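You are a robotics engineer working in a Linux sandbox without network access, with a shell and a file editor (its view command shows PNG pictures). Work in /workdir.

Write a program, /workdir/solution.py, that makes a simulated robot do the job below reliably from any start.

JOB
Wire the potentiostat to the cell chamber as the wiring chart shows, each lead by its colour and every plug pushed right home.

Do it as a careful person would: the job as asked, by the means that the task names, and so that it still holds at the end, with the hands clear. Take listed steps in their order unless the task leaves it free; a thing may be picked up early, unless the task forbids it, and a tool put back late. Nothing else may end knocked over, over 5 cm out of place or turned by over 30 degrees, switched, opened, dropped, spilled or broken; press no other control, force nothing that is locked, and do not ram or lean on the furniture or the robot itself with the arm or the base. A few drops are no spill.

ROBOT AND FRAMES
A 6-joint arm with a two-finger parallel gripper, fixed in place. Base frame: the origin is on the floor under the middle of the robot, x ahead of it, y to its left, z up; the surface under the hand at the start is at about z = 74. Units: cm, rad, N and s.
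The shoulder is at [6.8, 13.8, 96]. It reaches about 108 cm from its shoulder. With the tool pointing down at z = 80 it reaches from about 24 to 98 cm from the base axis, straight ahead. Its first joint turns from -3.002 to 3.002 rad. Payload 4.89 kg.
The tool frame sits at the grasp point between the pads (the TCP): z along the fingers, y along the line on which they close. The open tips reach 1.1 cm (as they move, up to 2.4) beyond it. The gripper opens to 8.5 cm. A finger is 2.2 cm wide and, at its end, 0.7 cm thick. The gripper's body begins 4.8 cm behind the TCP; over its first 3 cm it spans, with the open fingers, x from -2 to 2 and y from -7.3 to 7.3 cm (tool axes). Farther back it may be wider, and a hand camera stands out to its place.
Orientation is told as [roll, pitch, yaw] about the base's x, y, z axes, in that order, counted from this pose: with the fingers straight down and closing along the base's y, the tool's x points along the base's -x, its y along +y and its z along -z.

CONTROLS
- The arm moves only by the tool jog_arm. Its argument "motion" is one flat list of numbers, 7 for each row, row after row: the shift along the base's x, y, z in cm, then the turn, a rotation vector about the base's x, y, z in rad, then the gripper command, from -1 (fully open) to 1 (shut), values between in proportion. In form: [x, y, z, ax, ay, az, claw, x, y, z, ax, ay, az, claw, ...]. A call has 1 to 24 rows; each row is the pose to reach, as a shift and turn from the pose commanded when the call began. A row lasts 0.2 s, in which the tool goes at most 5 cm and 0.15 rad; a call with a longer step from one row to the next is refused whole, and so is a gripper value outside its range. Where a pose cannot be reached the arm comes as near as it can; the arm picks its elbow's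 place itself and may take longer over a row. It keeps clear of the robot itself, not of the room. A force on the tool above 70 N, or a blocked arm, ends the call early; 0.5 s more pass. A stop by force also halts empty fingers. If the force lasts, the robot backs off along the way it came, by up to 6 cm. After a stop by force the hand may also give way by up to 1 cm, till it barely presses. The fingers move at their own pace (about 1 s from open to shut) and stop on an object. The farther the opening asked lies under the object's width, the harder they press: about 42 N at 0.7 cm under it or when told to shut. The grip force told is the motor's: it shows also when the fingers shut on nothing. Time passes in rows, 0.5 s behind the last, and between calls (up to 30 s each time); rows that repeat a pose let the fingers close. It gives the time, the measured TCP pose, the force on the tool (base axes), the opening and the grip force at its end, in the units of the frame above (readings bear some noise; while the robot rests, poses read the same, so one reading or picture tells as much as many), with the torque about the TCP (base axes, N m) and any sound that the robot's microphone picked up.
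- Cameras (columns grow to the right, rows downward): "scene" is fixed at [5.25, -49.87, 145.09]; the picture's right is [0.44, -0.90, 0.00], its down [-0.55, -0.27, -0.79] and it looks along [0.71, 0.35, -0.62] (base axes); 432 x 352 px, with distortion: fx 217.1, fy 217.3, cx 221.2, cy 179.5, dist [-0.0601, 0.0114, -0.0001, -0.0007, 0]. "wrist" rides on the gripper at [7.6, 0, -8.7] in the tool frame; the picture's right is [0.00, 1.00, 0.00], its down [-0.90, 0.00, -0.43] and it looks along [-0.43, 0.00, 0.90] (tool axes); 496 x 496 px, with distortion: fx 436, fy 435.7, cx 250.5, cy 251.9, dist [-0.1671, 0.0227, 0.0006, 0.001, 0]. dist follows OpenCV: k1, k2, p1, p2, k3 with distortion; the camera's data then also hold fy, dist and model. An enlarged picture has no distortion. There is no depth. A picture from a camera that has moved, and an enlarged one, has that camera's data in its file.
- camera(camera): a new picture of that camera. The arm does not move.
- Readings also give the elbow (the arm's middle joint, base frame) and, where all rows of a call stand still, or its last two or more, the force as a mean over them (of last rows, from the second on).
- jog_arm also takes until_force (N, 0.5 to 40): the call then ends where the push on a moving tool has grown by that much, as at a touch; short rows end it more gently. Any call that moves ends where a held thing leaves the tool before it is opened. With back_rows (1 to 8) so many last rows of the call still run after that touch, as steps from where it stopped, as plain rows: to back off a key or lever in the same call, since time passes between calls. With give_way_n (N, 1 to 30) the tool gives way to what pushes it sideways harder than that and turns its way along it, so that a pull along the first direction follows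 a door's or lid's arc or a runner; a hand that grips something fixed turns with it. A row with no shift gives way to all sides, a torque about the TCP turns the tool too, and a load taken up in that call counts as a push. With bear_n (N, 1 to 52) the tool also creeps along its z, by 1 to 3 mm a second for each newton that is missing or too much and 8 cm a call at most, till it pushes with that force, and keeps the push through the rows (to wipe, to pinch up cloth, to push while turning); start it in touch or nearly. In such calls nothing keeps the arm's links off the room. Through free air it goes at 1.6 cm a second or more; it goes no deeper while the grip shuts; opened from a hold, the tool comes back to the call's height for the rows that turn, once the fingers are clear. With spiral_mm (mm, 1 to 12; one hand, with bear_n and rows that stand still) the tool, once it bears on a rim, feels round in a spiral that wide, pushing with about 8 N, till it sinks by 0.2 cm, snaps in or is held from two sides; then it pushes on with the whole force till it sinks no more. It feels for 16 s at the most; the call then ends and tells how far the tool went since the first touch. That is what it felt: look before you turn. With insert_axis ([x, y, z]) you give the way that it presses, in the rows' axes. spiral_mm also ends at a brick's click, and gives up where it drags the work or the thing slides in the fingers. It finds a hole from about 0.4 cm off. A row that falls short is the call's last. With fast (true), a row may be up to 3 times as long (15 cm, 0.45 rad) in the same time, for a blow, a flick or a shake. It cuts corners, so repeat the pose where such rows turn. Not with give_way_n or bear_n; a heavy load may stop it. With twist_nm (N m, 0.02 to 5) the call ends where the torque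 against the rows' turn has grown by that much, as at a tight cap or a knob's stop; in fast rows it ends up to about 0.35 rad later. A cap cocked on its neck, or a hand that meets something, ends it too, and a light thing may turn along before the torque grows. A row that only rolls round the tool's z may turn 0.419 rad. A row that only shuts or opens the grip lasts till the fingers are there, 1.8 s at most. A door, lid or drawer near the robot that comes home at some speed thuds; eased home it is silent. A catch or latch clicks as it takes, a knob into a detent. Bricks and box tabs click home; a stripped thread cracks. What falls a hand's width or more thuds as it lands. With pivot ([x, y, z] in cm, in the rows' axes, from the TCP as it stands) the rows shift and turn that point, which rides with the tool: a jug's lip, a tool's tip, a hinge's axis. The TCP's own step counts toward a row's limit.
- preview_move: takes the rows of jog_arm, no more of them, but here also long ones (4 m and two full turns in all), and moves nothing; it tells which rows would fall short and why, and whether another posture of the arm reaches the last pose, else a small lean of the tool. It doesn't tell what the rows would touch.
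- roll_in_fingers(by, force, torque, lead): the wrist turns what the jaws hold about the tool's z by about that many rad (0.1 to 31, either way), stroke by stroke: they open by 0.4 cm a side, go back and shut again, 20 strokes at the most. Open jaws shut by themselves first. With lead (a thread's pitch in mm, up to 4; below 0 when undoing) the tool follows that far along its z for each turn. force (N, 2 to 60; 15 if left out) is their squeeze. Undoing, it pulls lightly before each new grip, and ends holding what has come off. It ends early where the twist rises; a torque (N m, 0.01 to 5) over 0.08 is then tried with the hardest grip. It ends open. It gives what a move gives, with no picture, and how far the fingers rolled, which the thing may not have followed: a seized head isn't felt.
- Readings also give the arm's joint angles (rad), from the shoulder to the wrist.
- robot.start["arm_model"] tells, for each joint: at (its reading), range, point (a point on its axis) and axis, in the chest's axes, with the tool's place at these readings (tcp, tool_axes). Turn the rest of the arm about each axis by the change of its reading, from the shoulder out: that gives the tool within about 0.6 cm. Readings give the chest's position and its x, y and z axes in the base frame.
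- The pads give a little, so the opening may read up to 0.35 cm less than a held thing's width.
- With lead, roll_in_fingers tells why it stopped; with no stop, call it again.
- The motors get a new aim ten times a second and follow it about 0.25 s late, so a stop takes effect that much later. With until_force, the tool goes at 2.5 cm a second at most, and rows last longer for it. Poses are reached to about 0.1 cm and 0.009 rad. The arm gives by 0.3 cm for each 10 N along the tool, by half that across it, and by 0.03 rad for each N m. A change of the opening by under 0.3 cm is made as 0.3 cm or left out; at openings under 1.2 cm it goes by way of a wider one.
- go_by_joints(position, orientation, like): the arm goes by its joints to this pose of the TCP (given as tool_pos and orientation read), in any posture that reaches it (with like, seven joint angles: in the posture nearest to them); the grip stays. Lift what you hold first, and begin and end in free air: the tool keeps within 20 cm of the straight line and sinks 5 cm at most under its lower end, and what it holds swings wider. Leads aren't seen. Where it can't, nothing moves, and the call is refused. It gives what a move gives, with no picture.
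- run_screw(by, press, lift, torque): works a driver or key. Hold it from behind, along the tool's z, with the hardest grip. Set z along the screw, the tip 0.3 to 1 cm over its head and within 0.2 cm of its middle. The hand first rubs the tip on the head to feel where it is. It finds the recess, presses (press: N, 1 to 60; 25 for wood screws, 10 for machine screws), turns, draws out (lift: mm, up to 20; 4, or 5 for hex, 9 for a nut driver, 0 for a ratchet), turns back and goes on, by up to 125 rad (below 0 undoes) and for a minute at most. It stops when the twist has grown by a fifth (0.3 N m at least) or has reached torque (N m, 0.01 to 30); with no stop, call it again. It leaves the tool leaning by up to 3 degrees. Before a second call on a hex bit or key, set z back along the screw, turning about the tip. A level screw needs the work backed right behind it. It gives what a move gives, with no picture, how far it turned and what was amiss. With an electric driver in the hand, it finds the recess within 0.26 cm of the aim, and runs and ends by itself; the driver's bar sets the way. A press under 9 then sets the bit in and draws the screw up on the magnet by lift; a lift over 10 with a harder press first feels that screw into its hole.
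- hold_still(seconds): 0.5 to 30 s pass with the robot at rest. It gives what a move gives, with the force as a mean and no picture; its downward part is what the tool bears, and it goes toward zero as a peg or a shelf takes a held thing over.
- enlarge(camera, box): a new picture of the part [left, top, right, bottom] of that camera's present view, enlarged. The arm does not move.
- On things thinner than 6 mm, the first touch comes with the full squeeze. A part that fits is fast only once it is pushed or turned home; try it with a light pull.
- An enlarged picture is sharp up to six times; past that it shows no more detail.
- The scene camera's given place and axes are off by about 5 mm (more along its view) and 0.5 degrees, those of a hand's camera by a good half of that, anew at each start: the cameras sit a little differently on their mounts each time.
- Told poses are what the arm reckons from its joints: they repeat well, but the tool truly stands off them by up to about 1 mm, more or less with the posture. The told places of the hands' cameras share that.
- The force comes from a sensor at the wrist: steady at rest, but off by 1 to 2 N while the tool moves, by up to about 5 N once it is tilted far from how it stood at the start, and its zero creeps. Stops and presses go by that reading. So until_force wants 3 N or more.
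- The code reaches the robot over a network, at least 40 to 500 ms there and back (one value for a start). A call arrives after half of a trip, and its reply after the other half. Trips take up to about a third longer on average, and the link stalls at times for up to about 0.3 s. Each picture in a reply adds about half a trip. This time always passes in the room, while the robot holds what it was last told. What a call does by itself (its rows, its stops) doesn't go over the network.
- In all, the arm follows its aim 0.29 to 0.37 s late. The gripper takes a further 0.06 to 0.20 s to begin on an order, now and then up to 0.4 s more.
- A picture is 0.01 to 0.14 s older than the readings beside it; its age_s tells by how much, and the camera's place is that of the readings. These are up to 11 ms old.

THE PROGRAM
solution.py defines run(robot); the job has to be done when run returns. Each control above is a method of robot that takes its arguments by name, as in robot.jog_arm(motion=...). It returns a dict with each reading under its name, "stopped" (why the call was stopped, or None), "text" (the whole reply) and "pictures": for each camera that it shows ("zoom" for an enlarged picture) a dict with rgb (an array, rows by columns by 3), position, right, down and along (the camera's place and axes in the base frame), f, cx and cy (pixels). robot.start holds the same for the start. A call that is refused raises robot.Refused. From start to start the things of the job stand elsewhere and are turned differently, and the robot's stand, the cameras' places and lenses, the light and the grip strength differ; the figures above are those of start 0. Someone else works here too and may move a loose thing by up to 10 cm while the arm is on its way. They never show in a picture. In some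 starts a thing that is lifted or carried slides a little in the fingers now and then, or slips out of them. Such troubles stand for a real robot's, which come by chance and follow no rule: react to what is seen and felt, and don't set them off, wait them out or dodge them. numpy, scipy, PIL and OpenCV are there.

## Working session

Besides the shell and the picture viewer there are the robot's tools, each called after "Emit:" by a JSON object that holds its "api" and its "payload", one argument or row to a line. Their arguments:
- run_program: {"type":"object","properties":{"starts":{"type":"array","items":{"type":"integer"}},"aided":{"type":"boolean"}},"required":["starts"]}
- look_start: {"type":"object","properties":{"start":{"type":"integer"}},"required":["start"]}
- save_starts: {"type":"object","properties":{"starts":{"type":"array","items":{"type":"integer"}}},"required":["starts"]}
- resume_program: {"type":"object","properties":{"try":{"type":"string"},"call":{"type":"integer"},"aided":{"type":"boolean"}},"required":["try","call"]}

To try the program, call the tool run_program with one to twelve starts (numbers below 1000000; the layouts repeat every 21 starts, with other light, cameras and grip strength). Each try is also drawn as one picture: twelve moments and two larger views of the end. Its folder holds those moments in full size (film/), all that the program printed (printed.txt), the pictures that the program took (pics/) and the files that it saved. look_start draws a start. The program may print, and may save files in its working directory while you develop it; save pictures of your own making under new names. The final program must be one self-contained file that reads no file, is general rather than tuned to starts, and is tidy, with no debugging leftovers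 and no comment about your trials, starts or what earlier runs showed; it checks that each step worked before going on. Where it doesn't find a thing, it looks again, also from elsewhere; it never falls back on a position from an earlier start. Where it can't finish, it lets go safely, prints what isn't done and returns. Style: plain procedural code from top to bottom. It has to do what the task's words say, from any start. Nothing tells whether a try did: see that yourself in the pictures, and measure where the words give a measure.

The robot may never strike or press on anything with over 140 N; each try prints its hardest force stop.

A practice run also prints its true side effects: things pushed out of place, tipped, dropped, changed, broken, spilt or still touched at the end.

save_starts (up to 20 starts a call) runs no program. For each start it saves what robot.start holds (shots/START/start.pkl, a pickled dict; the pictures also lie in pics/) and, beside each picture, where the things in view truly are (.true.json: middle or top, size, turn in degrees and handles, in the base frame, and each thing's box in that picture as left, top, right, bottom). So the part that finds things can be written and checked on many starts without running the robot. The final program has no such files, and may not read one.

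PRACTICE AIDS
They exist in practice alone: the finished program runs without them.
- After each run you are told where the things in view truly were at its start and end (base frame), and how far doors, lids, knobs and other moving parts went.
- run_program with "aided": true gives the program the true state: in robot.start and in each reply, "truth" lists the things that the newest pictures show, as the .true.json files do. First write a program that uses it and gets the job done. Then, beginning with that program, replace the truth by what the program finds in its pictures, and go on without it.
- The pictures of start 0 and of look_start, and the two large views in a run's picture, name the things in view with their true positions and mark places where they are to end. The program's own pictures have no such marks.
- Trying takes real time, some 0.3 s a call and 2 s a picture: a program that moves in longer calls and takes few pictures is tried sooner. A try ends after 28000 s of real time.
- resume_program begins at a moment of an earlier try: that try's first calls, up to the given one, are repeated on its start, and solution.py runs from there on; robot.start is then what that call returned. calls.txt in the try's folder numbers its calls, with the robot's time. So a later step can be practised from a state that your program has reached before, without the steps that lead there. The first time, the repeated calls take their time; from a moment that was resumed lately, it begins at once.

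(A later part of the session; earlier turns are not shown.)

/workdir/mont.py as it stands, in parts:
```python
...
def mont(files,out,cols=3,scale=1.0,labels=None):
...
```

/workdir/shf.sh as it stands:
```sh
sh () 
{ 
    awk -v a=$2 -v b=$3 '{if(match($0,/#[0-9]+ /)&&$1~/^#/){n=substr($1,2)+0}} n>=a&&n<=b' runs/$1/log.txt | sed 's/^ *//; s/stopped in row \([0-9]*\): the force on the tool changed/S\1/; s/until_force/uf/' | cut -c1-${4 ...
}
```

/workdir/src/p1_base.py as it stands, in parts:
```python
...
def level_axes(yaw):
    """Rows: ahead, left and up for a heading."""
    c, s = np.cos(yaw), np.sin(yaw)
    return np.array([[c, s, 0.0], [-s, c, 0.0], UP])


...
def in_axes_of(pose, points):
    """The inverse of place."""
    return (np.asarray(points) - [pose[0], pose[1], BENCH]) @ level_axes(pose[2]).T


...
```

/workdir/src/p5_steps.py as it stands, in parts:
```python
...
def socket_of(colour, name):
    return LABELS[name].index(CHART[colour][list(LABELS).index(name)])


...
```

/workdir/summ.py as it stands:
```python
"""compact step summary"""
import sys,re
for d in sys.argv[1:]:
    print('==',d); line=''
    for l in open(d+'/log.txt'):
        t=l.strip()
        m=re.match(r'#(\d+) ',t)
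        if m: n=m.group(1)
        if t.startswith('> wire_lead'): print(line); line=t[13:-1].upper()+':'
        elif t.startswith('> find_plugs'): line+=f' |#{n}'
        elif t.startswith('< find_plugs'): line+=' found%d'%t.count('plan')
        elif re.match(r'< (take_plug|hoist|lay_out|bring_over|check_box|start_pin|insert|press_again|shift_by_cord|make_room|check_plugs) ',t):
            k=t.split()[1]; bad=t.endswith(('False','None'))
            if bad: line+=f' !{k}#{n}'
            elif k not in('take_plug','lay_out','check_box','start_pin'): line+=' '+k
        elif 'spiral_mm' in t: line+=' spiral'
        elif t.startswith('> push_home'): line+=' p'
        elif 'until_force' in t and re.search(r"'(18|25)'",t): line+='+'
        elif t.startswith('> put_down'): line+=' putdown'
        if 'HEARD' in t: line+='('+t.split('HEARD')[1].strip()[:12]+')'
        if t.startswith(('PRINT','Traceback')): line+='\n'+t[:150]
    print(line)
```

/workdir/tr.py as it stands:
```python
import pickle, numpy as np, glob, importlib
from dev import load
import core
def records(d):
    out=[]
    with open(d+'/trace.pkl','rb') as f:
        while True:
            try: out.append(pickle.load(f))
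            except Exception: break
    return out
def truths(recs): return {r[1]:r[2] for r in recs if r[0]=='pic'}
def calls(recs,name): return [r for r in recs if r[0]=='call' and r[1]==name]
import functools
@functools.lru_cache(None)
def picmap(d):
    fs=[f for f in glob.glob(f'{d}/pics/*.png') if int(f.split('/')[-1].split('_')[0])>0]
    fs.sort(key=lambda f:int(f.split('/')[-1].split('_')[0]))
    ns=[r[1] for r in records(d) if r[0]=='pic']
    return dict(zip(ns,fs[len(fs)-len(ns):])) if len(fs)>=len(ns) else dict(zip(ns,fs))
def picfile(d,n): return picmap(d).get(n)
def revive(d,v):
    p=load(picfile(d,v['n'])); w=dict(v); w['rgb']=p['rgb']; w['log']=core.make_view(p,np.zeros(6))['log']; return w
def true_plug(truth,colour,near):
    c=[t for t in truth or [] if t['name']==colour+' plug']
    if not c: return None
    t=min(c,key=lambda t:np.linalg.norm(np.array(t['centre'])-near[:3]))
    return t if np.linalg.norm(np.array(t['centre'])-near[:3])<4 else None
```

Emit:
{"api": "run_program", "payload": {
  "starts": [42,43,44,45,48,49,51,53,54,55,56,57],
  "aided": true
}}

```text
start 42: the program ran to its end; ended at 760 s after 359 calls; force stops 0; side effects: none; picture: runs/017_start42/film.png
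truly, at the start (base frame, cm): yellow lead middle [58.1, 58.0, 74.2]; yellow plug middle [43.6, 52.7, 74.6], turned -62.0 degrees; yellow plug middle [45.7, 48.9, 74.6], turned -62.0 degrees; blue lead middle [67.9, 44.0, 74.2]; blue plug middle [52.6, 44.1, 74.6], turned -82.0 degrees; blue plug middle [53.2, 39.7, 74.6], turned -82.0 degrees; red lead middle [66.1, 26.7, 74.2]; red plug middle [51.8, 24.0, 74.6], turned -85.0 degrees; red plug middle [52.2, 19.6, 74.6], turned -85.0 degrees; white lead middle [66.7, -26.7, 74.3]; white plug middle [55.2, -16.5, 74.6], turned -124.0 degrees; white plug middle [52.9, -20.2, 74.6], turned -122.0 degrees; green lead middle [69.9, -23.4, 74.4]; cell chamber middle [68.9, -7.2, 77.9], turned -97.0 degrees; potentiostat middle [73.4, 16.9, 77.6], turned -85.0 degrees; wiring chart middle [95.0, 1.4, 90.2], turned -88.0 degrees
truly, at the end (base frame, cm): yellow lead middle [52.4, -0.6, 75.0]; yellow plug middle [67.3, 9.2, 77.0], turned 95.0 degrees; yellow plug middle [61.6, -13.5, 77.0], turned 82.0 degrees; blue lead middle [51.0, 7.0, 76.0]; blue plug middle [62.6, -6.4, 77.0], turned 82.0 degrees; blue plug middle [66.4, 19.9, 77.0], turned -85.0 degrees; red lead middle [50.7, 5.9, 76.1]; red plug middle [63.6, 0.7, 77.0], turned 82.0 degrees; red plug middle [67.0, 12.7, 77.0], turned -85.0 degrees; white lead middle [50.7, 8.9, 75.2]; white plug middle [63.1, -2.8, 77.0], turned 82.0 degrees; white plug middle [66.7, 16.3, 77.0], turned 95.0 degrees; green lead middle [51.9, 7.7, 75.7]; green plug middle [62.1, -9.9, 77.0], turned 82.0 degrees; cell chamber middle [68.8, -7.3, 77.9], turned -98.0 degrees; potentiostat middle [73.4, 16.9, 77.6], turned -85.0 degrees
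Done: all ten plugs are home.

start 43: the program ran to its end; ended at 724 s after 318 calls; force stops 0; side effects: none; picture: runs/017_start43/film.png
truly, at the start (base frame, cm): yellow lead middle [71.6, 54.7, 74.2]; yellow plug middle [59.3, 63.9, 74.6], turned -118.0 degrees; yellow plug middle [57.2, 60.0, 74.6], turned -118.0 degrees; blue lead middle [64.5, 48.9, 74.2]; blue plug middle [49.8, 53.4, 74.6], turned -99.0 degrees; blue plug middle [49.1, 49.0, 74.6], turned -99.0 degrees; red lead middle [70.8, 32.0, 74.2]; red plug middle [55.4, 33.0, 74.6], turned -85.0 degrees; red plug middle [55.8, 28.6, 74.6], turned -85.0 degrees; white lead middle [66.0, -20.7, 74.2]; white plug middle [55.6, -9.4, 74.6], turned -129.0 degrees; white plug middle [52.8, -12.8, 74.6], turned -129.0 degrees; green lead middle [55.1, -2.5, 74.2]; green plug middle [41.7, -10.1, 74.6], turned -52.0 degrees; green plug middle [44.4, -13.6, 74.6], turned -52.0 degrees
truly, at the end (base frame, cm): yellow lead middle [51.2, 6.5, 76.0]; yellow plug middle [64.5, -3.5, 77.0], turned 81.0 degrees; yellow plug middle [65.6, 18.7, 77.0], turned -75.0 degrees; blue lead middle [51.5, 15.3, 76.1]; blue plug middle [62.9, 29.1, 77.0], turned -76.0 degrees; blue plug middle [65.7, 3.6, 77.0], turned 81.0 degrees; red lead middle [51.3, 14.6, 75.1]; red plug middle [66.8, 10.7, 77.0], turned 81.0 degrees; red plug middle [64.7, 22.2, 77.0], turned 104.0 degrees; white lead middle [50.8, 15.1, 75.2]; white plug middle [63.8, 25.7, 77.0], turned 104.0 degrees; white plug middle [66.2, 7.2, 77.0], turned -99.0 degrees; green lead middle [51.1, 15.7, 75.6]; green plug middle [65.1, 0.1, 77.0], turned 81.0 degrees; green plug middle [62.1, 32.6, 77.0], turned 104.0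 degrees; cell chamber middle [71.9, 2.6, 77.9], turned -99.0 degrees
Done: all ten plugs are home.

start 44: the program ran to its end; ended at 821 s after 386 calls; force stops 0; side effects: none; picture: runs/017_start44/film.png
truly, at the start (base frame, cm): yellow lead middle [67.6, 59.4, 74.2]; yellow plug middle [52.9, 64.4, 74.6], turned -102.0 degrees; yellow plug middle [52.3, 60.0, 74.6], turned -95.0 degrees; blue lead middle [68.7, 54.2, 74.4]; blue plug middle [53.7, 51.1, 74.6], turned -70.0 degrees; blue plug middle [55.2, 46.9, 74.6], turned -66.0 degrees; red lead middle [57.9, 30.8, 74.2]; red plug middle [43.4, 36.0, 74.6], turned -101.0 degrees; red plug middle [42.6, 31.7, 74.6], turned -101.0 degrees; white lead middle [60.2, -17.6, 74.4]; white plug middle [47.2, -9.6, 74.6], turned -113.0 degrees; white plug middle [45.5, -13.4, 74.6], turned -113.0 degrees; green lead middle [60.4, -18.5, 74.3]; green plug middle [46.0, -23.7, 74.6], turned -62.0 degrees; green plug middle [48.0, -27.6, 74.6], turned -68.0 degrees; cell chamber middle [65.2, 1.8, 77.9], turned -107.0 degrees
truly, at the end (base frame, cm): yellow lead middle [46.2, 9.8, 74.9]; yellow plug middle [57.0, -3.2, 77.0], turned 73.0 degrees; yellow plug middle [63.1, 18.7, 77.0], turned 96.0 degrees; blue lead middle [48.7, 17.7, 75.2]; blue plug middle [62.0, 29.4, 77.0], turned 96.0 degrees; blue plug middle [59.1, 3.6, 77.0], turned 73.0 degrees; red lead middle [47.4, 17.4, 74.9]; red plug middle [61.3, 10.5, 77.0], turned 73.0 degrees; red plug middle [62.8, 22.3, 77.0], turned 96.0 degrees; white lead middle [48.3, 18.1, 75.8]; white plug middle [62.4, 25.8, 77.0], turned 96.0 degrees; white plug middle [60.2, 7.1, 77.0], turned 64.0 degrees; green lead middle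 [47.5, 18.2, 75.4]; green plug middle [58.1, 0.2, 77.0], turned 73.0 degrees; green plug middle [61.6, 33.0, 77.0], turned 96.0 degrees; cell chamber middle [65.2, 1.8, 77.9], turned -107.0 degrees
Done: all ten plugs are home.

start 45: the program ran to its end; ended at 830 s after 361 calls; force stops 0; side effects: none; picture: runs/017_start45/film.png
truly, at the start (base frame, cm): yellow lead middle [69.8, 50.0, 74.3]; blue lead middle [68.6, 45.6, 74.3]; red lead middle [65.1, 21.9, 74.2]; red plug middle [53.5, 32.0, 74.6], turned -123.0 degrees; red plug middle [51.1, 28.3, 74.6], turned -123.0 degrees; white lead middle [63.8, -18.1, 74.2]; white plug middle [52.1, -8.2, 74.6], turned -122.0 degrees; white plug middle [49.7, -11.9, 74.6], turned -122.0 degrees; green lead middle [67.5, -35.7, 74.2]; green plug middle [55.0, -26.8, 74.6], turned -117.0 degrees; green plug middle [52.9, -30.7, 74.6], turned -117.0 degrees; cell chamber middle [74.9, -2.0, 77.9], turned -89.0 degrees; potentiostat middle [78.3, 21.2, 77.6], turned -90.0 degrees
truly, at the end (base frame, cm): yellow lead middle [56.3, 3.0, 75.6]; yellow plug middle [68.8, -9.4, 77.0], turned 91.0 degrees; yellow plug middle [71.5, 14.0, 77.0], turned -90.0 degrees; blue lead middle [58.4, 11.5, 75.8]; blue plug middle [71.5, 24.8, 77.0], turned 90.0 degrees; blue plug middle [68.6, -2.2, 77.0], turned 91.0 degrees; red lead middle [55.3, 11.1, 75.6]; red plug middle [68.4, 5.0, 77.0], turned 91.0 degrees; red plug middle [71.5, 17.6, 77.0], turned -90.0 degrees; white lead middle [56.3, 11.9, 75.8]; white plug middle [71.5, 21.2, 77.0], turned 90.0 degrees; white plug middle [68.5, 1.4, 77.0], turned -88.0 degrees; green lead middle [59.2, 11.3, 75.6]; green plug middle [68.7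, -5.8, 77.0], turned 91.0 degrees; cell chamber middle [74.9, -2.0, 77.9], turned -89.0 degrees; potentiostat middle [78.3, 21.2, 77.6], turned -90.0 degrees
Done: all ten plugs are home.

start 48: the program ran to its end; ended at 701 s after 320 calls; force stops 0; side effects: none; picture: runs/017_start48/film.png
truly, at the start (base frame, cm): yellow lead middle [68.2, 58.6, 74.2]; yellow plug middle [53.2, 55.0, 74.6], turned -68.0 degrees; yellow plug middle [54.8, 50.9, 74.6], turned -68.0 degrees; blue lead middle [60.7, 42.0, 74.2]; blue plug middle [47.3, 49.4, 74.6], turned -111.0 degrees; blue plug middle [45.7, 45.3, 74.6], turned -111.0 degrees; red lead middle [49.4, 21.6, 74.2]; red plug middle [39.0, 32.9, 74.6], turned -129.0 degrees; red plug middle [36.2, 29.5, 74.6], turned -129.0 degrees; white lead middle [67.7, -23.0, 74.2]; white plug middle [53.7, -16.9, 74.6], turned -107.0 degrees; white plug middle [52.5, -20.8, 74.6], turned -100.0 degrees; green lead middle [51.5, -25.9, 74.2]; green plug middle [36.2, -24.7, 74.6], turned -86.0 degrees; green plug middle [36.5, -29.1, 74.6], turned -86.0 degrees; potentiostat middle [64.9, 22.9, 77.6], turned -77.0 degrees
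truly, at the end (base frame, cm): yellow lead middle [46.2, 3.2, 75.0]; yellow plug middle [59.9, 14.4, 77.0], turned 103.0 degrees; yellow plug middle [56.9, -8.7, 77.0], turned 86.0 degrees; blue lead middle [44.0, 10.2, 76.1]; blue plug middle [57.3, -1.5, 77.0], turned 86.0 degrees; blue plug middle [57.5, 24.9, 77.0], turned -77.0 degrees; red lead middle [44.4, 11.3, 75.0]; red plug middle [59.1, 17.9, 77.0], turned 103.0 degrees; red plug middle [57.8, 5.7, 77.0], turned 86.0 degrees; white lead middle [44.9, 12.0, 75.3]; white plug middle [58.3, 21.4, 77.0], turned 103.0 degrees; white plug middle [57.6, 2.1, 77.0], turned 86.0 degrees; green lead middle [45.0, 11.2, 75.6]; green plug middle [57.1, -5.1, 77.0], turned -94.0 degrees; cell chamber middle [63.6, -1.9, 77.9], turned -94.0 degrees; potentiostat middle [64.9, 22.9, 77.6], turned -77.0 degrees
Done: all ten plugs are home.

start 49: the program ran to its end; ended at 766 s after 331 calls; force stops 0; side effects: none; picture: runs/017_start49/film.png
truly, at the start (base frame, cm): yellow lead middle [80.3, 56.7, 74.2]; blue lead middle [61.3, 41.4, 74.2]; blue plug middle [47.2, 35.3, 74.6], turned -75.0 degrees; red lead middle [68.7, 30.8, 74.2]; red plug middle [54.0, 26.4, 74.6], turned -65.0 degrees; red plug middle [55.9, 22.4, 74.6], turned -65.0 degrees; white lead middle [73.0, -7.2, 74.2]; white plug middle [57.7, -8.9, 74.6], turned -76.0 degrees; white plug middle [58.8, -13.1, 74.6], turned -76.0 degrees; green lead middle [65.6, -19.4, 74.2]; green plug middle [50.3, -21.2, 74.6], turned -75.0 degrees; green plug middle [51.5, -25.5, 74.6], turned -75.0 degrees; potentiostat middle [76.8, 19.3, 77.6], turned -88.0 degrees; cell chamber middle [74.0, -2.5, 77.9], turned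 -90.0 degrees; wiring chart middle [96.9, 19.1, 90.2], turned -89.0 degrees
truly, at the end (base frame, cm): yellow lead middle [54.9, 1.0, 75.7]; yellow plug middle [67.7, -9.7, 77.0], turned 90.0 degrees; yellow plug middle [70.2, 11.9, 77.0], turned -88.0 degrees; blue lead middle [57.0, 10.4, 75.6]; blue plug middle [69.9, 22.7, 77.0], turned 92.0 degrees; blue plug middle [67.7, -2.5, 77.0], turned 90.0 degrees; red lead middle [54.8, 10.0, 75.0]; red plug middle [70.1, 15.5, 77.0], turned 92.0 degrees; red plug middle [67.7, 4.7, 77.0], turned 90.0 degrees; white lead middle [54.6, 10.8, 75.4]; white plug middle [67.7, 1.1, 77.0], turned 90.0 degrees; white plug middle [70.0, 19.1, 77.0], turned 92.0 degrees; green lead middle [56.4, 10.6, 75.2]; green plug middle [67.7, -6.1, 77.0], turned 90.0 degrees; green plug middle [69.7, 26.3, 77.0], turned 92.0 degrees; cell chamber middle [74.0, -2.5, 77.9], turned -90.0 degrees
Done: all ten plugs are home.

start 51: the program ran to its end; ended at 721 s after 334 calls; force stops 0; side effects: none; picture: runs/017_start51/film.png
truly, at the start (base frame, cm): yellow lead middle [68.8, 54.8, 74.2]; yellow plug middle [56.1, 62.0, 74.6], turned -101.0 degrees; yellow plug middle [53.2, 58.2, 74.6], turned -112.0 degrees; blue lead middle [70.1, 48.9, 74.3]; blue plug middle [54.3, 48.8, 74.6], turned -87.0 degrees; blue plug middle [56.0, 44.6, 74.6], turned -78.0 degrees; red lead middle [63.8, 31.9, 74.2]; red plug middle [48.4, 31.1, 74.6], turned -79.0 degrees; red plug middle [49.3, 26.8, 74.6], turned -79.0 degrees; white lead middle [73.5, -15.3, 74.2]; white plug middle [58.9, -10.6, 74.6], turned -100.0 degrees; white plug middle [58.2, -14.9, 74.6], turned -100.0 degrees; green lead middle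 [73.5, -27.0, 74.2]; green plug middle [58.3, -29.3, 74.6], turned -73.0 degrees; green plug middle [59.5, -33.5, 74.6], turned -73.0 degrees; cell chamber middle [72.0, -2.3, 77.9], turned -91.0 degrees
truly, at the end (base frame, cm): yellow lead middle [51.9, 0.5, 76.0]; yellow plug middle [65.6, -9.5, 77.0], turned 89.0 degrees; yellow plug middle [66.2, 12.8, 77.0], turned -81.0 degrees; blue lead middle [51.6, 10.0, 75.5]; blue plug middle [64.5, 23.4, 77.0], turned -81.0 degrees; blue plug middle [65.7, -2.3, 77.0], turned 89.0 degrees; red lead middle [51.8, 8.6, 76.6]; red plug middle [65.7, 4.9, 77.0], turned 90.0 degrees; red plug middle [65.7, 16.3, 77.0], turned -81.0 degrees; white lead middle [51.2, 12.0, 75.3]; white plug middle [65.7, 1.3, 77.0], turned 89.0 degrees; white plug middle [65.1, 19.9, 77.0], turned 99.0 degrees; green lead middle [53.4, 9.9, 76.1]; green plug middle [64.0, 27.0, 77.0], turned 99.0 degrees; green plug middle [65.6, -5.9, 77.0], turned 90.0 degrees; cell chamber middle [72.0, -2.3, 77.9], turned -90.0 degrees
Done: all ten plugs are home.

start 53: the program ran to its end; ended at 865 s after 318 calls; force stops 0; side effects: none; picture: runs/017_start53/film.png
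truly, at the start (base frame, cm): yellow lead middle [65.9, 57.8, 74.2]; blue lead middle [67.6, 60.4, 74.4]; blue plug middle [52.9, 55.7, 74.6], turned -65.0 degrees; blue plug middle [55.0, 51.8, 74.6], turned -67.0 degrees; red lead middle [59.2, 39.3, 74.2]; red plug middle [44.7, 34.1, 74.6], turned -62.0 degrees; red plug middle [46.8, 30.2, 74.6], turned -62.0 degrees; white lead middle [61.0, 3.2, 74.2]; white plug middle [47.2, -3.4, 74.6], turned -56.0 degrees; white plug middle [49.7, -7.1, 74.6], turned -56.0 degrees; green lead middle [55.7, -22.6, 74.2]; green plug middle [40.7, -19.5, 74.6], turned -94.0 degrees; green plug middle [40.4, -23.8, 74.6], turned -94.0 degrees; potentiostat middle [62.5, 25.4, 77.6], turned -84.0 degrees; cell chamber middle [64.8, 1.9, 77.9], turned -103.0 degrees
truly, at the end (base frame, cm): yellow lead middle [42.7, 5.8, 75.6]; yellow plug middle [57.1, -3.7, 77.0], turned 77.0 degrees; yellow plug middle [56.4, 17.6, 77.0], turned -84.0 degrees; blue lead middle [45.0, 15.1, 75.6]; blue plug middle [55.4, 28.3, 77.0], turned 96.0 degrees; blue plug middle [58.7, 3.3, 77.0], turned 77.0 degrees; red lead middle [44.3, 13.7, 75.1]; red plug middle [56.1, 21.2, 77.0], turned 96.0 degrees; red plug middle [60.3, 10.3, 77.0], turned 77.0 degrees; white lead middle [43.2, 15.7, 75.1]; white plug middle [59.5, 6.8, 77.0], turned 77.0 degrees; white plug middle [55.7, 24.7, 77.0], turned 96.0 degrees; green lead middle [44.2, 15.5, 75.5]; green plug middle [57.9, -0.2, 77.0], turned -102.0 degrees; cell chamber middle [64.9, 1.9, 77.9], turned -103.0 degrees; potentiostat middle [62.5, 25.4, 77.6], turned -84.0 degrees
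Done: all ten plugs are home.

start 54: the program ran to its end; ended at 752 s after 335 calls; force stops 0; side effects: none; picture: runs/017_start54/film.png
truly, at the start (base frame, cm): yellow lead middle [61.8, 58.1, 74.2]; yellow plug middle [46.8, 61.8, 74.6], turned -96.0 degrees; yellow plug middle [46.4, 57.5, 74.6], turned -96.0 degrees; blue lead middle [64.6, 39.4, 74.2]; blue plug middle [49.5, 42.2, 74.6], turned -92.0 degrees; blue plug middle [49.3, 37.8, 74.6], turned -92.0 degrees; red lead middle [51.2, 30.6, 74.2]; red plug middle [39.8, 40.8, 74.6], turned -124.0 degrees; red plug middle [37.3, 37.2, 74.6], turned -124.0 degrees; white lead middle [47.8, -19.2, 74.2]; white plug middle [36.2, -9.1, 74.6], turned -123.0 degrees; white plug middle [33.8, -12.8, 74.6], turned -123.0 degrees; green lead middle [64.9, -31.0, 74.3]; green plug middle [52.2, -22.3, 74.6], turned -116.0 degrees; green plug middle [50.2, -26.3, 74.6], turned -116.0 degrees
truly, at the end (base frame, cm): yellow lead middle [39.2, 11.9, 75.0]; yellow plug middle [54.5, 18.7, 77.0], turned 87.0 degrees; yellow plug middle [48.6, -1.7, 77.0], turned 64.0 degrees; blue lead middle [42.3, 18.6, 76.8]; blue plug middle [55.2, 29.5, 77.0], turned -94.0 degrees; blue plug middle [51.8, 4.7, 77.0], turned 64.0 degrees; red lead middle [40.3, 18.3, 75.1]; red plug middle [55.0, 11.2, 77.0], turned 64.0 degrees; red plug middle [54.7, 22.3, 77.0], turned 86.0 degrees; white lead middle [40.6, 19.0, 76.1]; white plug middle [54.9, 25.9, 77.0], turned 86.0 degrees; white plug middle [53.4, 8.0, 77.0], turned -116.0 degrees; green lead middle [40.5, 19.6, 75.5]; green plug middle [50.2, 1.5, 77.0], turned -117.0 degrees; cell chamber middle [57.4, 1.9, 77.9], turned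 -116.0 degrees; potentiostat middle [61.7, 25.5, 77.6], turned -94.0 degrees
Done: all ten plugs are home.

start 55: the program ran to its end; ended at 889 s after 331 calls; force stops 0; side effects: none; picture: runs/017_start55/film.png
truly, at the start (base frame, cm): yellow lead middle [73.1, 67.0, 74.2]; yellow plug middle [59.0, 60.8, 74.6], turned -58.0 degrees; yellow plug middle [61.3, 57.0, 74.6], turned -58.0 degrees; blue lead middle [61.3, 47.7, 74.3]; blue plug middle [48.9, 56.7, 74.6], turned -118.0 degrees; blue plug middle [46.8, 52.8, 74.6], turned -118.0 degrees; red lead middle [62.9, 39.9, 74.3]; red plug middle [48.1, 42.8, 74.6], turned -94.0 degrees; red plug middle [47.3, 38.5, 74.6], turned -92.0 degrees; white lead middle [74.5, -11.2, 74.2]; white plug middle [59.2, -12.3, 74.6], turned -78.0 degrees; white plug middle [60.1, -16.6, 74.6], turned -78.0 degrees; green lead middle [76.1, -34.2, 74.2]; green plug middle [61.9, -28.2, 74.6], turned -105.0 degrees; green plug middle [60.8, -32.5, 74.6], turned -105.0 degrees; cell chamber middle [67.1, 2.1, 77.9], turned -98.0 degrees
truly, at the end (base frame, cm): yellow lead middle [46.1, 6.8, 76.0]; yellow plug middle [59.9, -4.2, 77.0], turned 82.0 degrees; yellow plug middle [60.4, 17.7, 77.0], turned -92.0 degrees; blue lead middle [47.3, 15.8, 75.9]; blue plug middle [60.9, 28.5, 77.0], turned 87.0 degrees; blue plug middle [60.9, 2.9, 77.0], turned -98.0 degrees; red lead middle [46.6, 14.4, 75.0]; red plug middle [61.8, 10.0, 77.0], turned 82.0 degrees; red plug middle [60.5, 21.3, 77.0], turned 87.0 degrees; white lead middle [46.9, 18.0, 75.9]; white plug middle [61.3, 6.5, 77.0], turned -98.0 degrees; white plug middle [60.7, 24.9, 77.0], turned 87.0 degrees; green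 lead middle [48.7, 16.7, 76.1]; green plug middle [61.0, 32.1, 77.0], turned 87.0 degrees; green plug middle [60.4, -0.7, 77.0], turned -98.0 degrees; cell chamber middle [67.1, 2.1, 77.9], turned -98.0 degrees
Done: all ten plugs are home.

start 56: the program ran to its end; ended at 734 s after 320 calls; force stops 0; side effects: none; picture: runs/017_start56/film.png
truly, at the start (base frame, cm): yellow lead middle [59.7, 57.9, 74.2]; blue lead middle [57.2, 48.7, 74.2]; red lead middle [50.9, 14.8, 74.2]; red plug middle [39.9, 25.6, 74.6], turned -126.0 degrees; red plug middle [37.3, 22.0, 74.6], turned -126.0 degrees; white lead middle [60.9, -20.7, 74.2]; white plug middle [46.1, -16.4, 74.6], turned -98.0 degrees; white plug middle [45.5, -20.7, 74.6], turned -98.0 degrees; green lead middle [70.0, -32.7, 74.2]; green plug middle [55.1, -36.4, 74.6], turned -68.0 degrees; green plug middle [56.7, -40.4, 74.6], turned -68.0 degrees; cell chamber middle [65.9, -6.1, 77.9], turned -91.0 degrees; wiring chart middle [86.6, 1.9, 90.2], turned -90.0 degrees; potentiostat middle [66.9, 17.5, 77.6], turned -84.0 degrees
truly, at the end (base frame, cm): yellow lead middle [46.5, -0.6, 75.6]; yellow plug middle [60.9, 9.7, 77.0], turned -84.0 degrees; yellow plug middle [59.5, -13.3, 77.0], turned 89.0 degrees; blue lead middle [46.9, 7.0, 76.0]; blue plug middle [59.8, 20.4, 77.0], turned -84.0 degrees; blue plug middle [59.6, -6.1, 77.0], turned 89.0 degrees; red lead middle [46.3, 3.6, 76.0]; red plug middle [59.7, 1.1, 77.0], turned 89.0 degrees; red plug middle [60.5, 13.3, 77.0], turned -84.0 degrees; white lead middle [45.6, 7.8, 75.2]; white plug middle [59.7, -2.5, 77.0], turned 89.0 degrees; white plug middle [60.2, 16.8, 77.0], turned 96.0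 degrees; green lead middle [47.4, 7.3, 75.4]; green plug middle [59.6, -9.7, 77.0], turned 89.0 degrees; cell chamber middle [65.9, -6.1, 77.9], turned -91.0 degrees; wiring chart middle [86.6, 1.9, 90.2], turned -90.0 degrees
Done: all ten plugs are home.

start 57: the program ran to its end; ended at 740 s after 339 calls; force stops 0; side effects: none; picture: runs/017_start57/film.png
truly, at the start (base frame, cm): yellow lead middle [57.7, 52.9, 74.5]; yellow plug middle [44.5, 61.0, 74.6], turned -112.0 degrees; yellow plug middle [42.8, 56.8, 74.6], turned -117.0 degrees; blue lead middle [56.0, 56.3, 74.2]; blue plug middle [42.1, 49.8, 74.6], turned -57.0 degrees; blue plug middle [44.4, 46.1, 74.6], turned -61.0 degrees; red lead middle [61.7, 47.5, 74.4]; red plug middle [48.0, 40.6, 74.6], turned -53.0 degrees; red plug middle [50.4, 36.9, 74.6], turned -58.0 degrees; white lead middle [51.4, -23.2, 74.3]; white plug middle [39.3, -13.2, 74.6], turned -123.0 degrees; white plug middle [36.3, -19.7, 74.6], turned -111.0 degrees; green lead middle [55.1, -26.2, 74.4]; green plug middle [39.8, -26.1, 74.6], turned -88.0 degrees; green plug middle [40.3, -29.9, 74.6], turned -83.0 degrees; potentiostat middle [67.1, 20.1, 77.6], turned -85.0 degrees
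truly, at the end (base frame, cm): yellow lead middle [43.9, 6.5, 75.0]; yellow plug middle [61.0, 12.3, 77.0], turned 95.0 degrees; yellow plug middle [49.5, -8.1, 77.0], turned 64.0 degrees; blue lead middle [46.3, 11.4, 77.0]; blue plug middle [60.0, 23.0, 77.0], turned -85.0 degrees; blue plug middle [52.6, -1.6, 77.0], turned 65.0 degrees; red lead middle [44.1, 12.5, 75.9]; red plug middle [60.7, 15.8, 77.0], turned 95.0 degrees; red plug middle [55.6, 4.9, 77.0], turned -115.0 degrees; white lead middle [44.1, 15.5, 75.0]; white plug middle [54.1, 1.7, 77.0], turned 64.0 degrees; white plug middle [60.3, 19.4, 77.0], turned 95.0 degrees; green lead middle [46.7, 12.5, 76.2]; green plug middle [59.7, 26.6, 77.0], turned 96.0 degrees; green plug middle [51.0, -4.8, 77.0], turned 78.0 degrees; cell chamber middle [58.2, -4.3, 77.9], turned -115.0 degrees
Done: all ten plugs are home.
```

```bash
cd /workdir; cat > verify.py <<'EOF'
import sys,numpy as np,tr,core
for d in sys.argv[1:]:
    T=tr.truths(tr.records(d)); ns=sorted(T)[-4:]; out=[]
    for name,key in(('potentiostat','potentiostat'),('chamber','cell chamber')):
        B=[x for n in sorted(T) for x in T[n] or [] if x['name']==key][-1]
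        yaw=np.radians((B['yaw']+90+90)%180-90); depth=core.BOX_SIZE[name][0]
        pose=np.r_[np.array(B['centre'][:2])-depth/2*core.level_axes(yaw)[0,:2],yaw]
        for c in core.CHART:
            P=[core.in_axes_of(pose,x['centre'])-core.SOCKETS[core.socket_of(c,name)] for n in ns for x in T[n] or [] if x['name']==c+' plug']
            e=min(P,key=np.linalg.norm); out.append('%+.1f'%(e[0]+0.8)+('' if np.abs(e[1:]).max()<0.25 else '!%s'%np.round(e,1)))
    print(d,' '.join(out))
EOF
python3 verify.py runs/017*; python3 summ.py runs/017_start* | sed 's/ |#[0-9]* found2 hoist p+(snap) insert//; s/ |#[0-9]* found1 bring_over p+(snap) insert//; s/ check_plugs check_plugs//' | grep -v "^[A-Z]*:$\|make_room$\|^PRINT Done"
```

```text
runs/017_start42 +0.1 +0.1 +0.1 +0.1 +0.0 +0.0 +0.0 +0.0 +0.0 +0.0
runs/017_start43 +0.1 +0.0 +0.0 -0.0 +0.0 -0.1 -0.0 -0.0 +0.0 -0.0
runs/017_start44 -0.1 -0.0 -0.0 -0.1 -0.1 -0.1 +0.0 -0.0 -0.1 -0.0
runs/017_start45 +0.0 +0.0 +0.0 +0.0 +0.0 +0.1 -0.1 -0.0 -0.0 +0.0
runs/017_start48 +0.0 +0.0 +0.0 +0.0 +0.0 +0.1 -0.0 +0.0 -0.0 +0.0
runs/017_start49 -0.1 -0.0 -0.0 +0.0 -0.1 +0.0 +0.0 +0.0 +0.0 +0.0
runs/017_start51 -0.0 +0.0 +0.0 -0.0 +0.0 -0.1 +0.0 +0.0 +0.0 -0.1
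runs/017_start53 -0.1 -0.0 -0.0 +0.0 +0.0 -0.0 -0.1 -0.1 -0.1 -0.0
runs/017_start54 +0.1 +0.0 -0.0 +0.0 -0.0 -0.0 +0.1 +0.0 +0.0 +0.0
runs/017_start55 +0.1 -0.0 -0.0 +0.0 -0.1 +0.0 -0.0 -0.1 +0.0 +0.1
runs/017_start56 +0.0 -0.0 +0.1 +0.0 +0.0 +0.0 -0.0 +0.0 +0.0 +0.1
runs/017_start57 +0.0 +0.0 -0.0 -0.0 -0.0 +0.0 +0.1 +0.0 +0.1 -0.0
== runs/017_start42
GREEN: |#256 found0 putdown shift_by_cord
== runs/017_start43
== runs/017_start44
GREEN: |#256 found2 !take_plug#265 putdown make_room |#267 found2 !take_plug#276 putdown make_room |#278 found2 putdown shift_by_cord |#329 found1 bring_over p+ insert p+ press_again !check_plugs#366 check_plugs p+(snap) press_again !check_plugs#379
== runs/017_start45
BLUE: |#193 found2 !take_plug#203 putdown make_room |#205 found2 !take_plug#216 putdown make_room |#218 found2 putdown shift_by_cord
== runs/017_start48
RED: |#79 found2 hoist spiral p+(snap) insert
== runs/017_start49
GREEN: |#289 found1 bring_over p+ insert p+(snap) press_again !check_plugs#324
== runs/017_start51
YELLOW: |#20 found2 hoist spiral p+ insert p+(snap) press_again !check_plugs#65
== runs/017_start53
== runs/017_start54
GREEN: check_plugs p+ press_again !check_plugs#328
== runs/017_start55
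YELLOW: |#20 found2 hoist p+ insert p+(snap) press_again !check_plugs#64
== runs/017_start56
== runs/017_start57
YELLOW: |#20 found2 hoist p+ insert p+(snap) press_again !check_plugs#63
WHITE: |#146 found2 hoist p+ insert p+(snap) press_again !check_plugs#191
```

```bash
cd /workdir && . ./shf.sh; sh 017_start42 256 275 210 | grep -v "right_way" | head -40; echo; sh 017_start44 258 277 170 | grep -v "right_way\|plugs_near\|close_view"; echo; sh 017_start45 197 204 170 | grep -v "right_way\|plugs_near\|close_view"; python3 - <<'EOF'
import tr,mont
fs=[]
for d,lo,hi in(('runs/017_start42',256,260),('runs/017_start44',260,264),('runs/017_start45',197,202)):
    ns=[n for n in sorted(tr.picmap(d)) if lo<=n<=hi]; print(ns); fs+=[tr.picfile(d,n) for n in (ns[:2] if d[-1]=='2' else ns[-2:])]
mont.mont(fs,'tmp/a.png',3,1.0)
EOF
```

```text
#256 t564 2  [65.58, 19.86, 86.61] [0.003, -0.014, 0.091] F[-0.1, -0.1, 0.1] w2.45
< wire_lead  = None
> wire_lead [green]
> find_plugs [green, 2]
#257 t568 13  [49.05, -31.22, 106.51] [-0.002, 0.098, -0.005] F[-0.5, 0.1, -0.1] w8.52
#258 camera wrist 
< plugs_near [view#258, green, [57.229, -31.055, 74.6], 28] = [plan, [[0.599, [54.818, -32.971, 74.6, -2.023, 0.0]]]]
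#259 enlarge wrist [175, 164, 316, 305]
> plugs_in_close_view [view#259, green, [55.473, -31.622, 74.6]]
< plugs_near [view#259, green, [55.473, -31.622, 74.6], 6] = [plan, [[0.572, [54.885, -32.863, 74.6, -2.023, 0.0]]]]
< plugs_in_close_view  = [plan, []]
#260 t569 2  [44.08, -35.04, 105.95] [-0.002, 0.098, 0.003] F[0.0, 0.0, 0.1] w8.52
#261 camera wrist 
< plugs_near [view#261, green, [52.26, -35.0, 74.0], 28] = [plan, [[0.594, [54.749, -33.015, 74.6, -2.023, 0.0]]]]
#262 enlarge wrist [214, 214, 350, 350]
> plugs_in_close_view [view#262, green, [55.405, -31.666, 74.6]]
< plugs_near [view#262, green, [55.405, -31.666, 74.6], 6] = [plan, [[0.583, [54.817, -32.908, 74.6, -2.023, 0.0]]]]
< plugs_in_close_view  = [plan, []]
#263 t571 5  [66.14, -35.14, 105.82] [0.002, 0.108, 0.004] F[-0.7, -0.7, -0.4] w8.52
#264 camera wrist 
< plugs_near [view#264, green, [74.26, -35.0, 74.0], 28] = [plan, [[0.609, [54.776, -33.139, 74.6, -2.023, 0.0]]]]
#265 enlarge wrist [212, 0, 361, 148]
> plugs_in_close_view [view#265, green, [55.432, -31.79, 74.6]]
< plugs_near [view#265, green, [55.432, -31.79, 74.6], 6] = [plan, []]
< plugs_in_close_view  = [plan, []]
#266 t574 8  [44.04, -12.08, 106.03] [-0.003, 0.096, -0.005] F[-0.5, 0.4, -0.4] w8.52
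#267 camera wrist 
< plugs_near [view#267, green, [52.26, -12.0, 74.0], 28] = [plan, [[0.798, [54.421, -32.922, 74.6, -1.793, 0.0]]]]
#268 enlarge wrist [3, 212, 129, 338]
> plugs_in_close_view [view#268, green, [54.752, -31.459, 74.6]]
< plugs_near [view#268, green, [54.752, -31.459, 74.6], 6] = [plan, [[0.728, [54.462, -32.882, 74.6, -1.793, 0.0]]]]
< plugs_in_close_view  = [plan, []]
#269 t577 5  [66.16, -12.13, 105.89] [0.002, 0.101, 0.003] F[-0.2, 0.4, -0.1] w8.52
#270 camera wrist 
< plugs_near [view#270, green, [74.26, -12.0, 74.0], 28] = [plan, []]
#271 t579 8  [44.01, 11.85, 105.96] [0.0, 0.096, 0.004] F[-0.3, 0.0, -0.1] w8.52
#272 camera wrist 
< plugs_near [view#272, green, [52.26, 12.0, 74.0], 28] = [plan, []]
#273 t581 5  [66.09, 11.88, 105.91] [0.0, 0.103, -0.005] F[-0.4, 0.1, 0.0] w8.52
#274 camera wrist 

#258 camera wrist 
#259 enlarge wrist [197, 172, 337, 312]
< find_plugs  = [[[46.773, -27.09, 74.553, -2.098, 0.0], plan], [[45.163, -24.399, 74.576, -2.353, -0.0], plan]]
< best_plug [[[[46.773, -27.09, 74.553, -2.098, 0.0], plan], [[45.163, -24.399, 74.576, -2.353, -0.0], plan]], []] = [46.773, -27.09, 74.553, -2.098, 0.0]
> take_plug [green, [46.773, -27.09, 74.553, -2.098, 0.0]]
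> view_plug [green, [46.773, -27.09, 74.553, -2.098, 0.0]]
#260 t582 15  [52.14, -27.89, 87.49] [0.002, 0.003, -2.103] F[-0.1, -0.2, -0.2] w2.45
#261 enlarge wrist [53, 115, 255, 317]
#262 t584 2  [47.77, -25.33, 86.48] [0.0, -0.003, -2.093] F[0.2, 0.1, 0.3] w2.45
#263 enlarge wrist [141, 113, 357, 329]
< locate_plug [[view#261, view#263], [46.683, -27.027, 74.6, -2.123, 0.0]] = [[46.723, -27.079, 74.563, -2.102, -0.034], 0.714]
< view_plug  = [plan, [46.715, -27.078, 74.554, -2.097, 0.0]]
#264 t586 1  [47.73, -25.38, 85.01] [-0.003, -0.001, -2.101] F[-0.2, -0.2, 0.2] w2.45
#265 t590 17 {'uf': '8'} [47.76, -25.36, 77.26] [-0.002, 0.003, -2.096] F[-0.1, 0.1, -0.3] w2.45 STOP S17 by as much as was asked; the commanded pose now lies on the r
< take_plug  = None
> put_down [green]
#266 t591 1  [47.77, -25.37, 77.3] [0.0, 0.003, -2.096] F[-0.2, 0.2, -0.2] w2.45
#267 t592 3  [47.76, -25.37, 86.5] [0.0, 0.001, -2.096] F[0.1, -0.5, -0.2] w2.45
< put_down  = None
> make_room []
> crowding [potentiostat, chamber]
< crowding  = 5.752
> crowding [chamber, potentiostat]
< crowding  = 24.517
> crowding [potentiostat, chamber]
< crowding  = 5.752
> crowding [chamber, potentiostat]
< crowding  = 24.517
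< make_room  = True
> find_plugs [green, 2]
#268 t596 15  [39.56, -25.4, 105.96] [-0.002, 0.098, 0.002] F[0.6, -0.5, -1.0] w8.51
#269 camera wrist 
#270 enlarge wrist [176, 180, 317, 321]
< find_plugs  = [[[46.767, -27.099, 74.553, -2.098, 0.0], plan], [[44.959, -24.255, 74.552, -2.338, 0.0], plan]]
< best_plug [[[[46.767, -27.099, 74.553, -2.098, 0.0], plan], [[44.959, -24.255, 74.552, -2.338, 0.0], plan]], [[46.773, -27.09, 74.553, -2.098, 0.0]]] = [44.959, -24.255
> take_plug [green, [44.959, -24.255, 74.552, -2.338, 0.0]]
> view_plug [green, [44.959, -24.255, 74.552, -2.338, 0.0]]
#271 t601 17  [49.96, -26.32, 87.51] [0.003, 0.005, -2.339] F[0.5, -0.1, 0.4] w2.52
#272 enlarge wrist [53, 114, 255, 316]
#273 t602 2  [46.38, -22.86, 86.43] [0.002, -0.002, -2.337] F[0.3, 0.1, -0.4] w2.52
#274 enlarge wrist [139, 112, 356, 329]
< locate_plug [[view#272, view#274], [44.794, -24.313, 74.6, -2.323, 0.0]] = [[44.85, -24.261, 74.394, -2.338, -0.01], 0.716]
< view_plug  = [plan, [44.887, -24.244, 74.507, -2.338, 0.0]]
#275 t604 1  [46.23, -22.74, 85.07] [-0.001, -0.001, -2.337] F[0.5, -1.0, 0.6] w2.48
#276 t608 17 {'uf': '8'} [46.33, -22.83, 77.03] [0.0, -0.001, -2.337] F[0.2, 0.3, 1.9] w2.48 STOP S17 by as much as was asked; the commanded pose now lies on the r
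< take_plug  = None
> put_down [green]
#277 t609 1  [46.34, -22.83, 77.03] [0.0, -0.001, -2.337] F[0.4, 0.2, 1.2] w2.48

#197 t459 20  [53.88, 38.03, 91.31] [0.004, 0.026, 2.703] F[-0.5, 0.5, 0.7] w2.48
#198 t460 5  [55.42, 36.87, 87.46] [-0.003, 0.002, -2.895] F[-0.7, 0.5, 0.1] w2.48
#199 enlarge wrist [57, 112, 260, 315]
#200 t462 2  [54.32, 41.7, 86.55] [0.002, -0.005, -2.899] F[-0.7, 0.2, 0.9] w2.48
#201 enlarge wrist [143, 112, 358, 327]
< locate_plug [[view#199, view#201], [52.293, 41.227, 74.6, -2.903, 0.0]] = [[52.38, 41.124, 74.61, -2.903, -0.028], 0.773]
< view_plug  = [plan, [52.382, 41.117, 74.6, -2.898, 0.0]]
#202 t464 1  [54.34, 41.65, 85.0] [-0.005, 0.002, -2.899] F[-0.3, -0.3, 1.1] w2.48
#203 t468 17 {'uf': '8'} [54.4, 41.55, 77.33] [0.0, -0.005, -2.899] F[-0.4, 0.3, 0.5] w2.48 STOP S17 by as much as was asked; the commanded pose now lies on the r
< take_plug  = None
> put_down [blue]
#204 t469 1  [54.4, 41.55, 77.34] [0.0, -0.005, -2.899] F[-0.1, 0.6, 0.4] w2.48
[258, 259]
[261, 263]
[199, 201]
```

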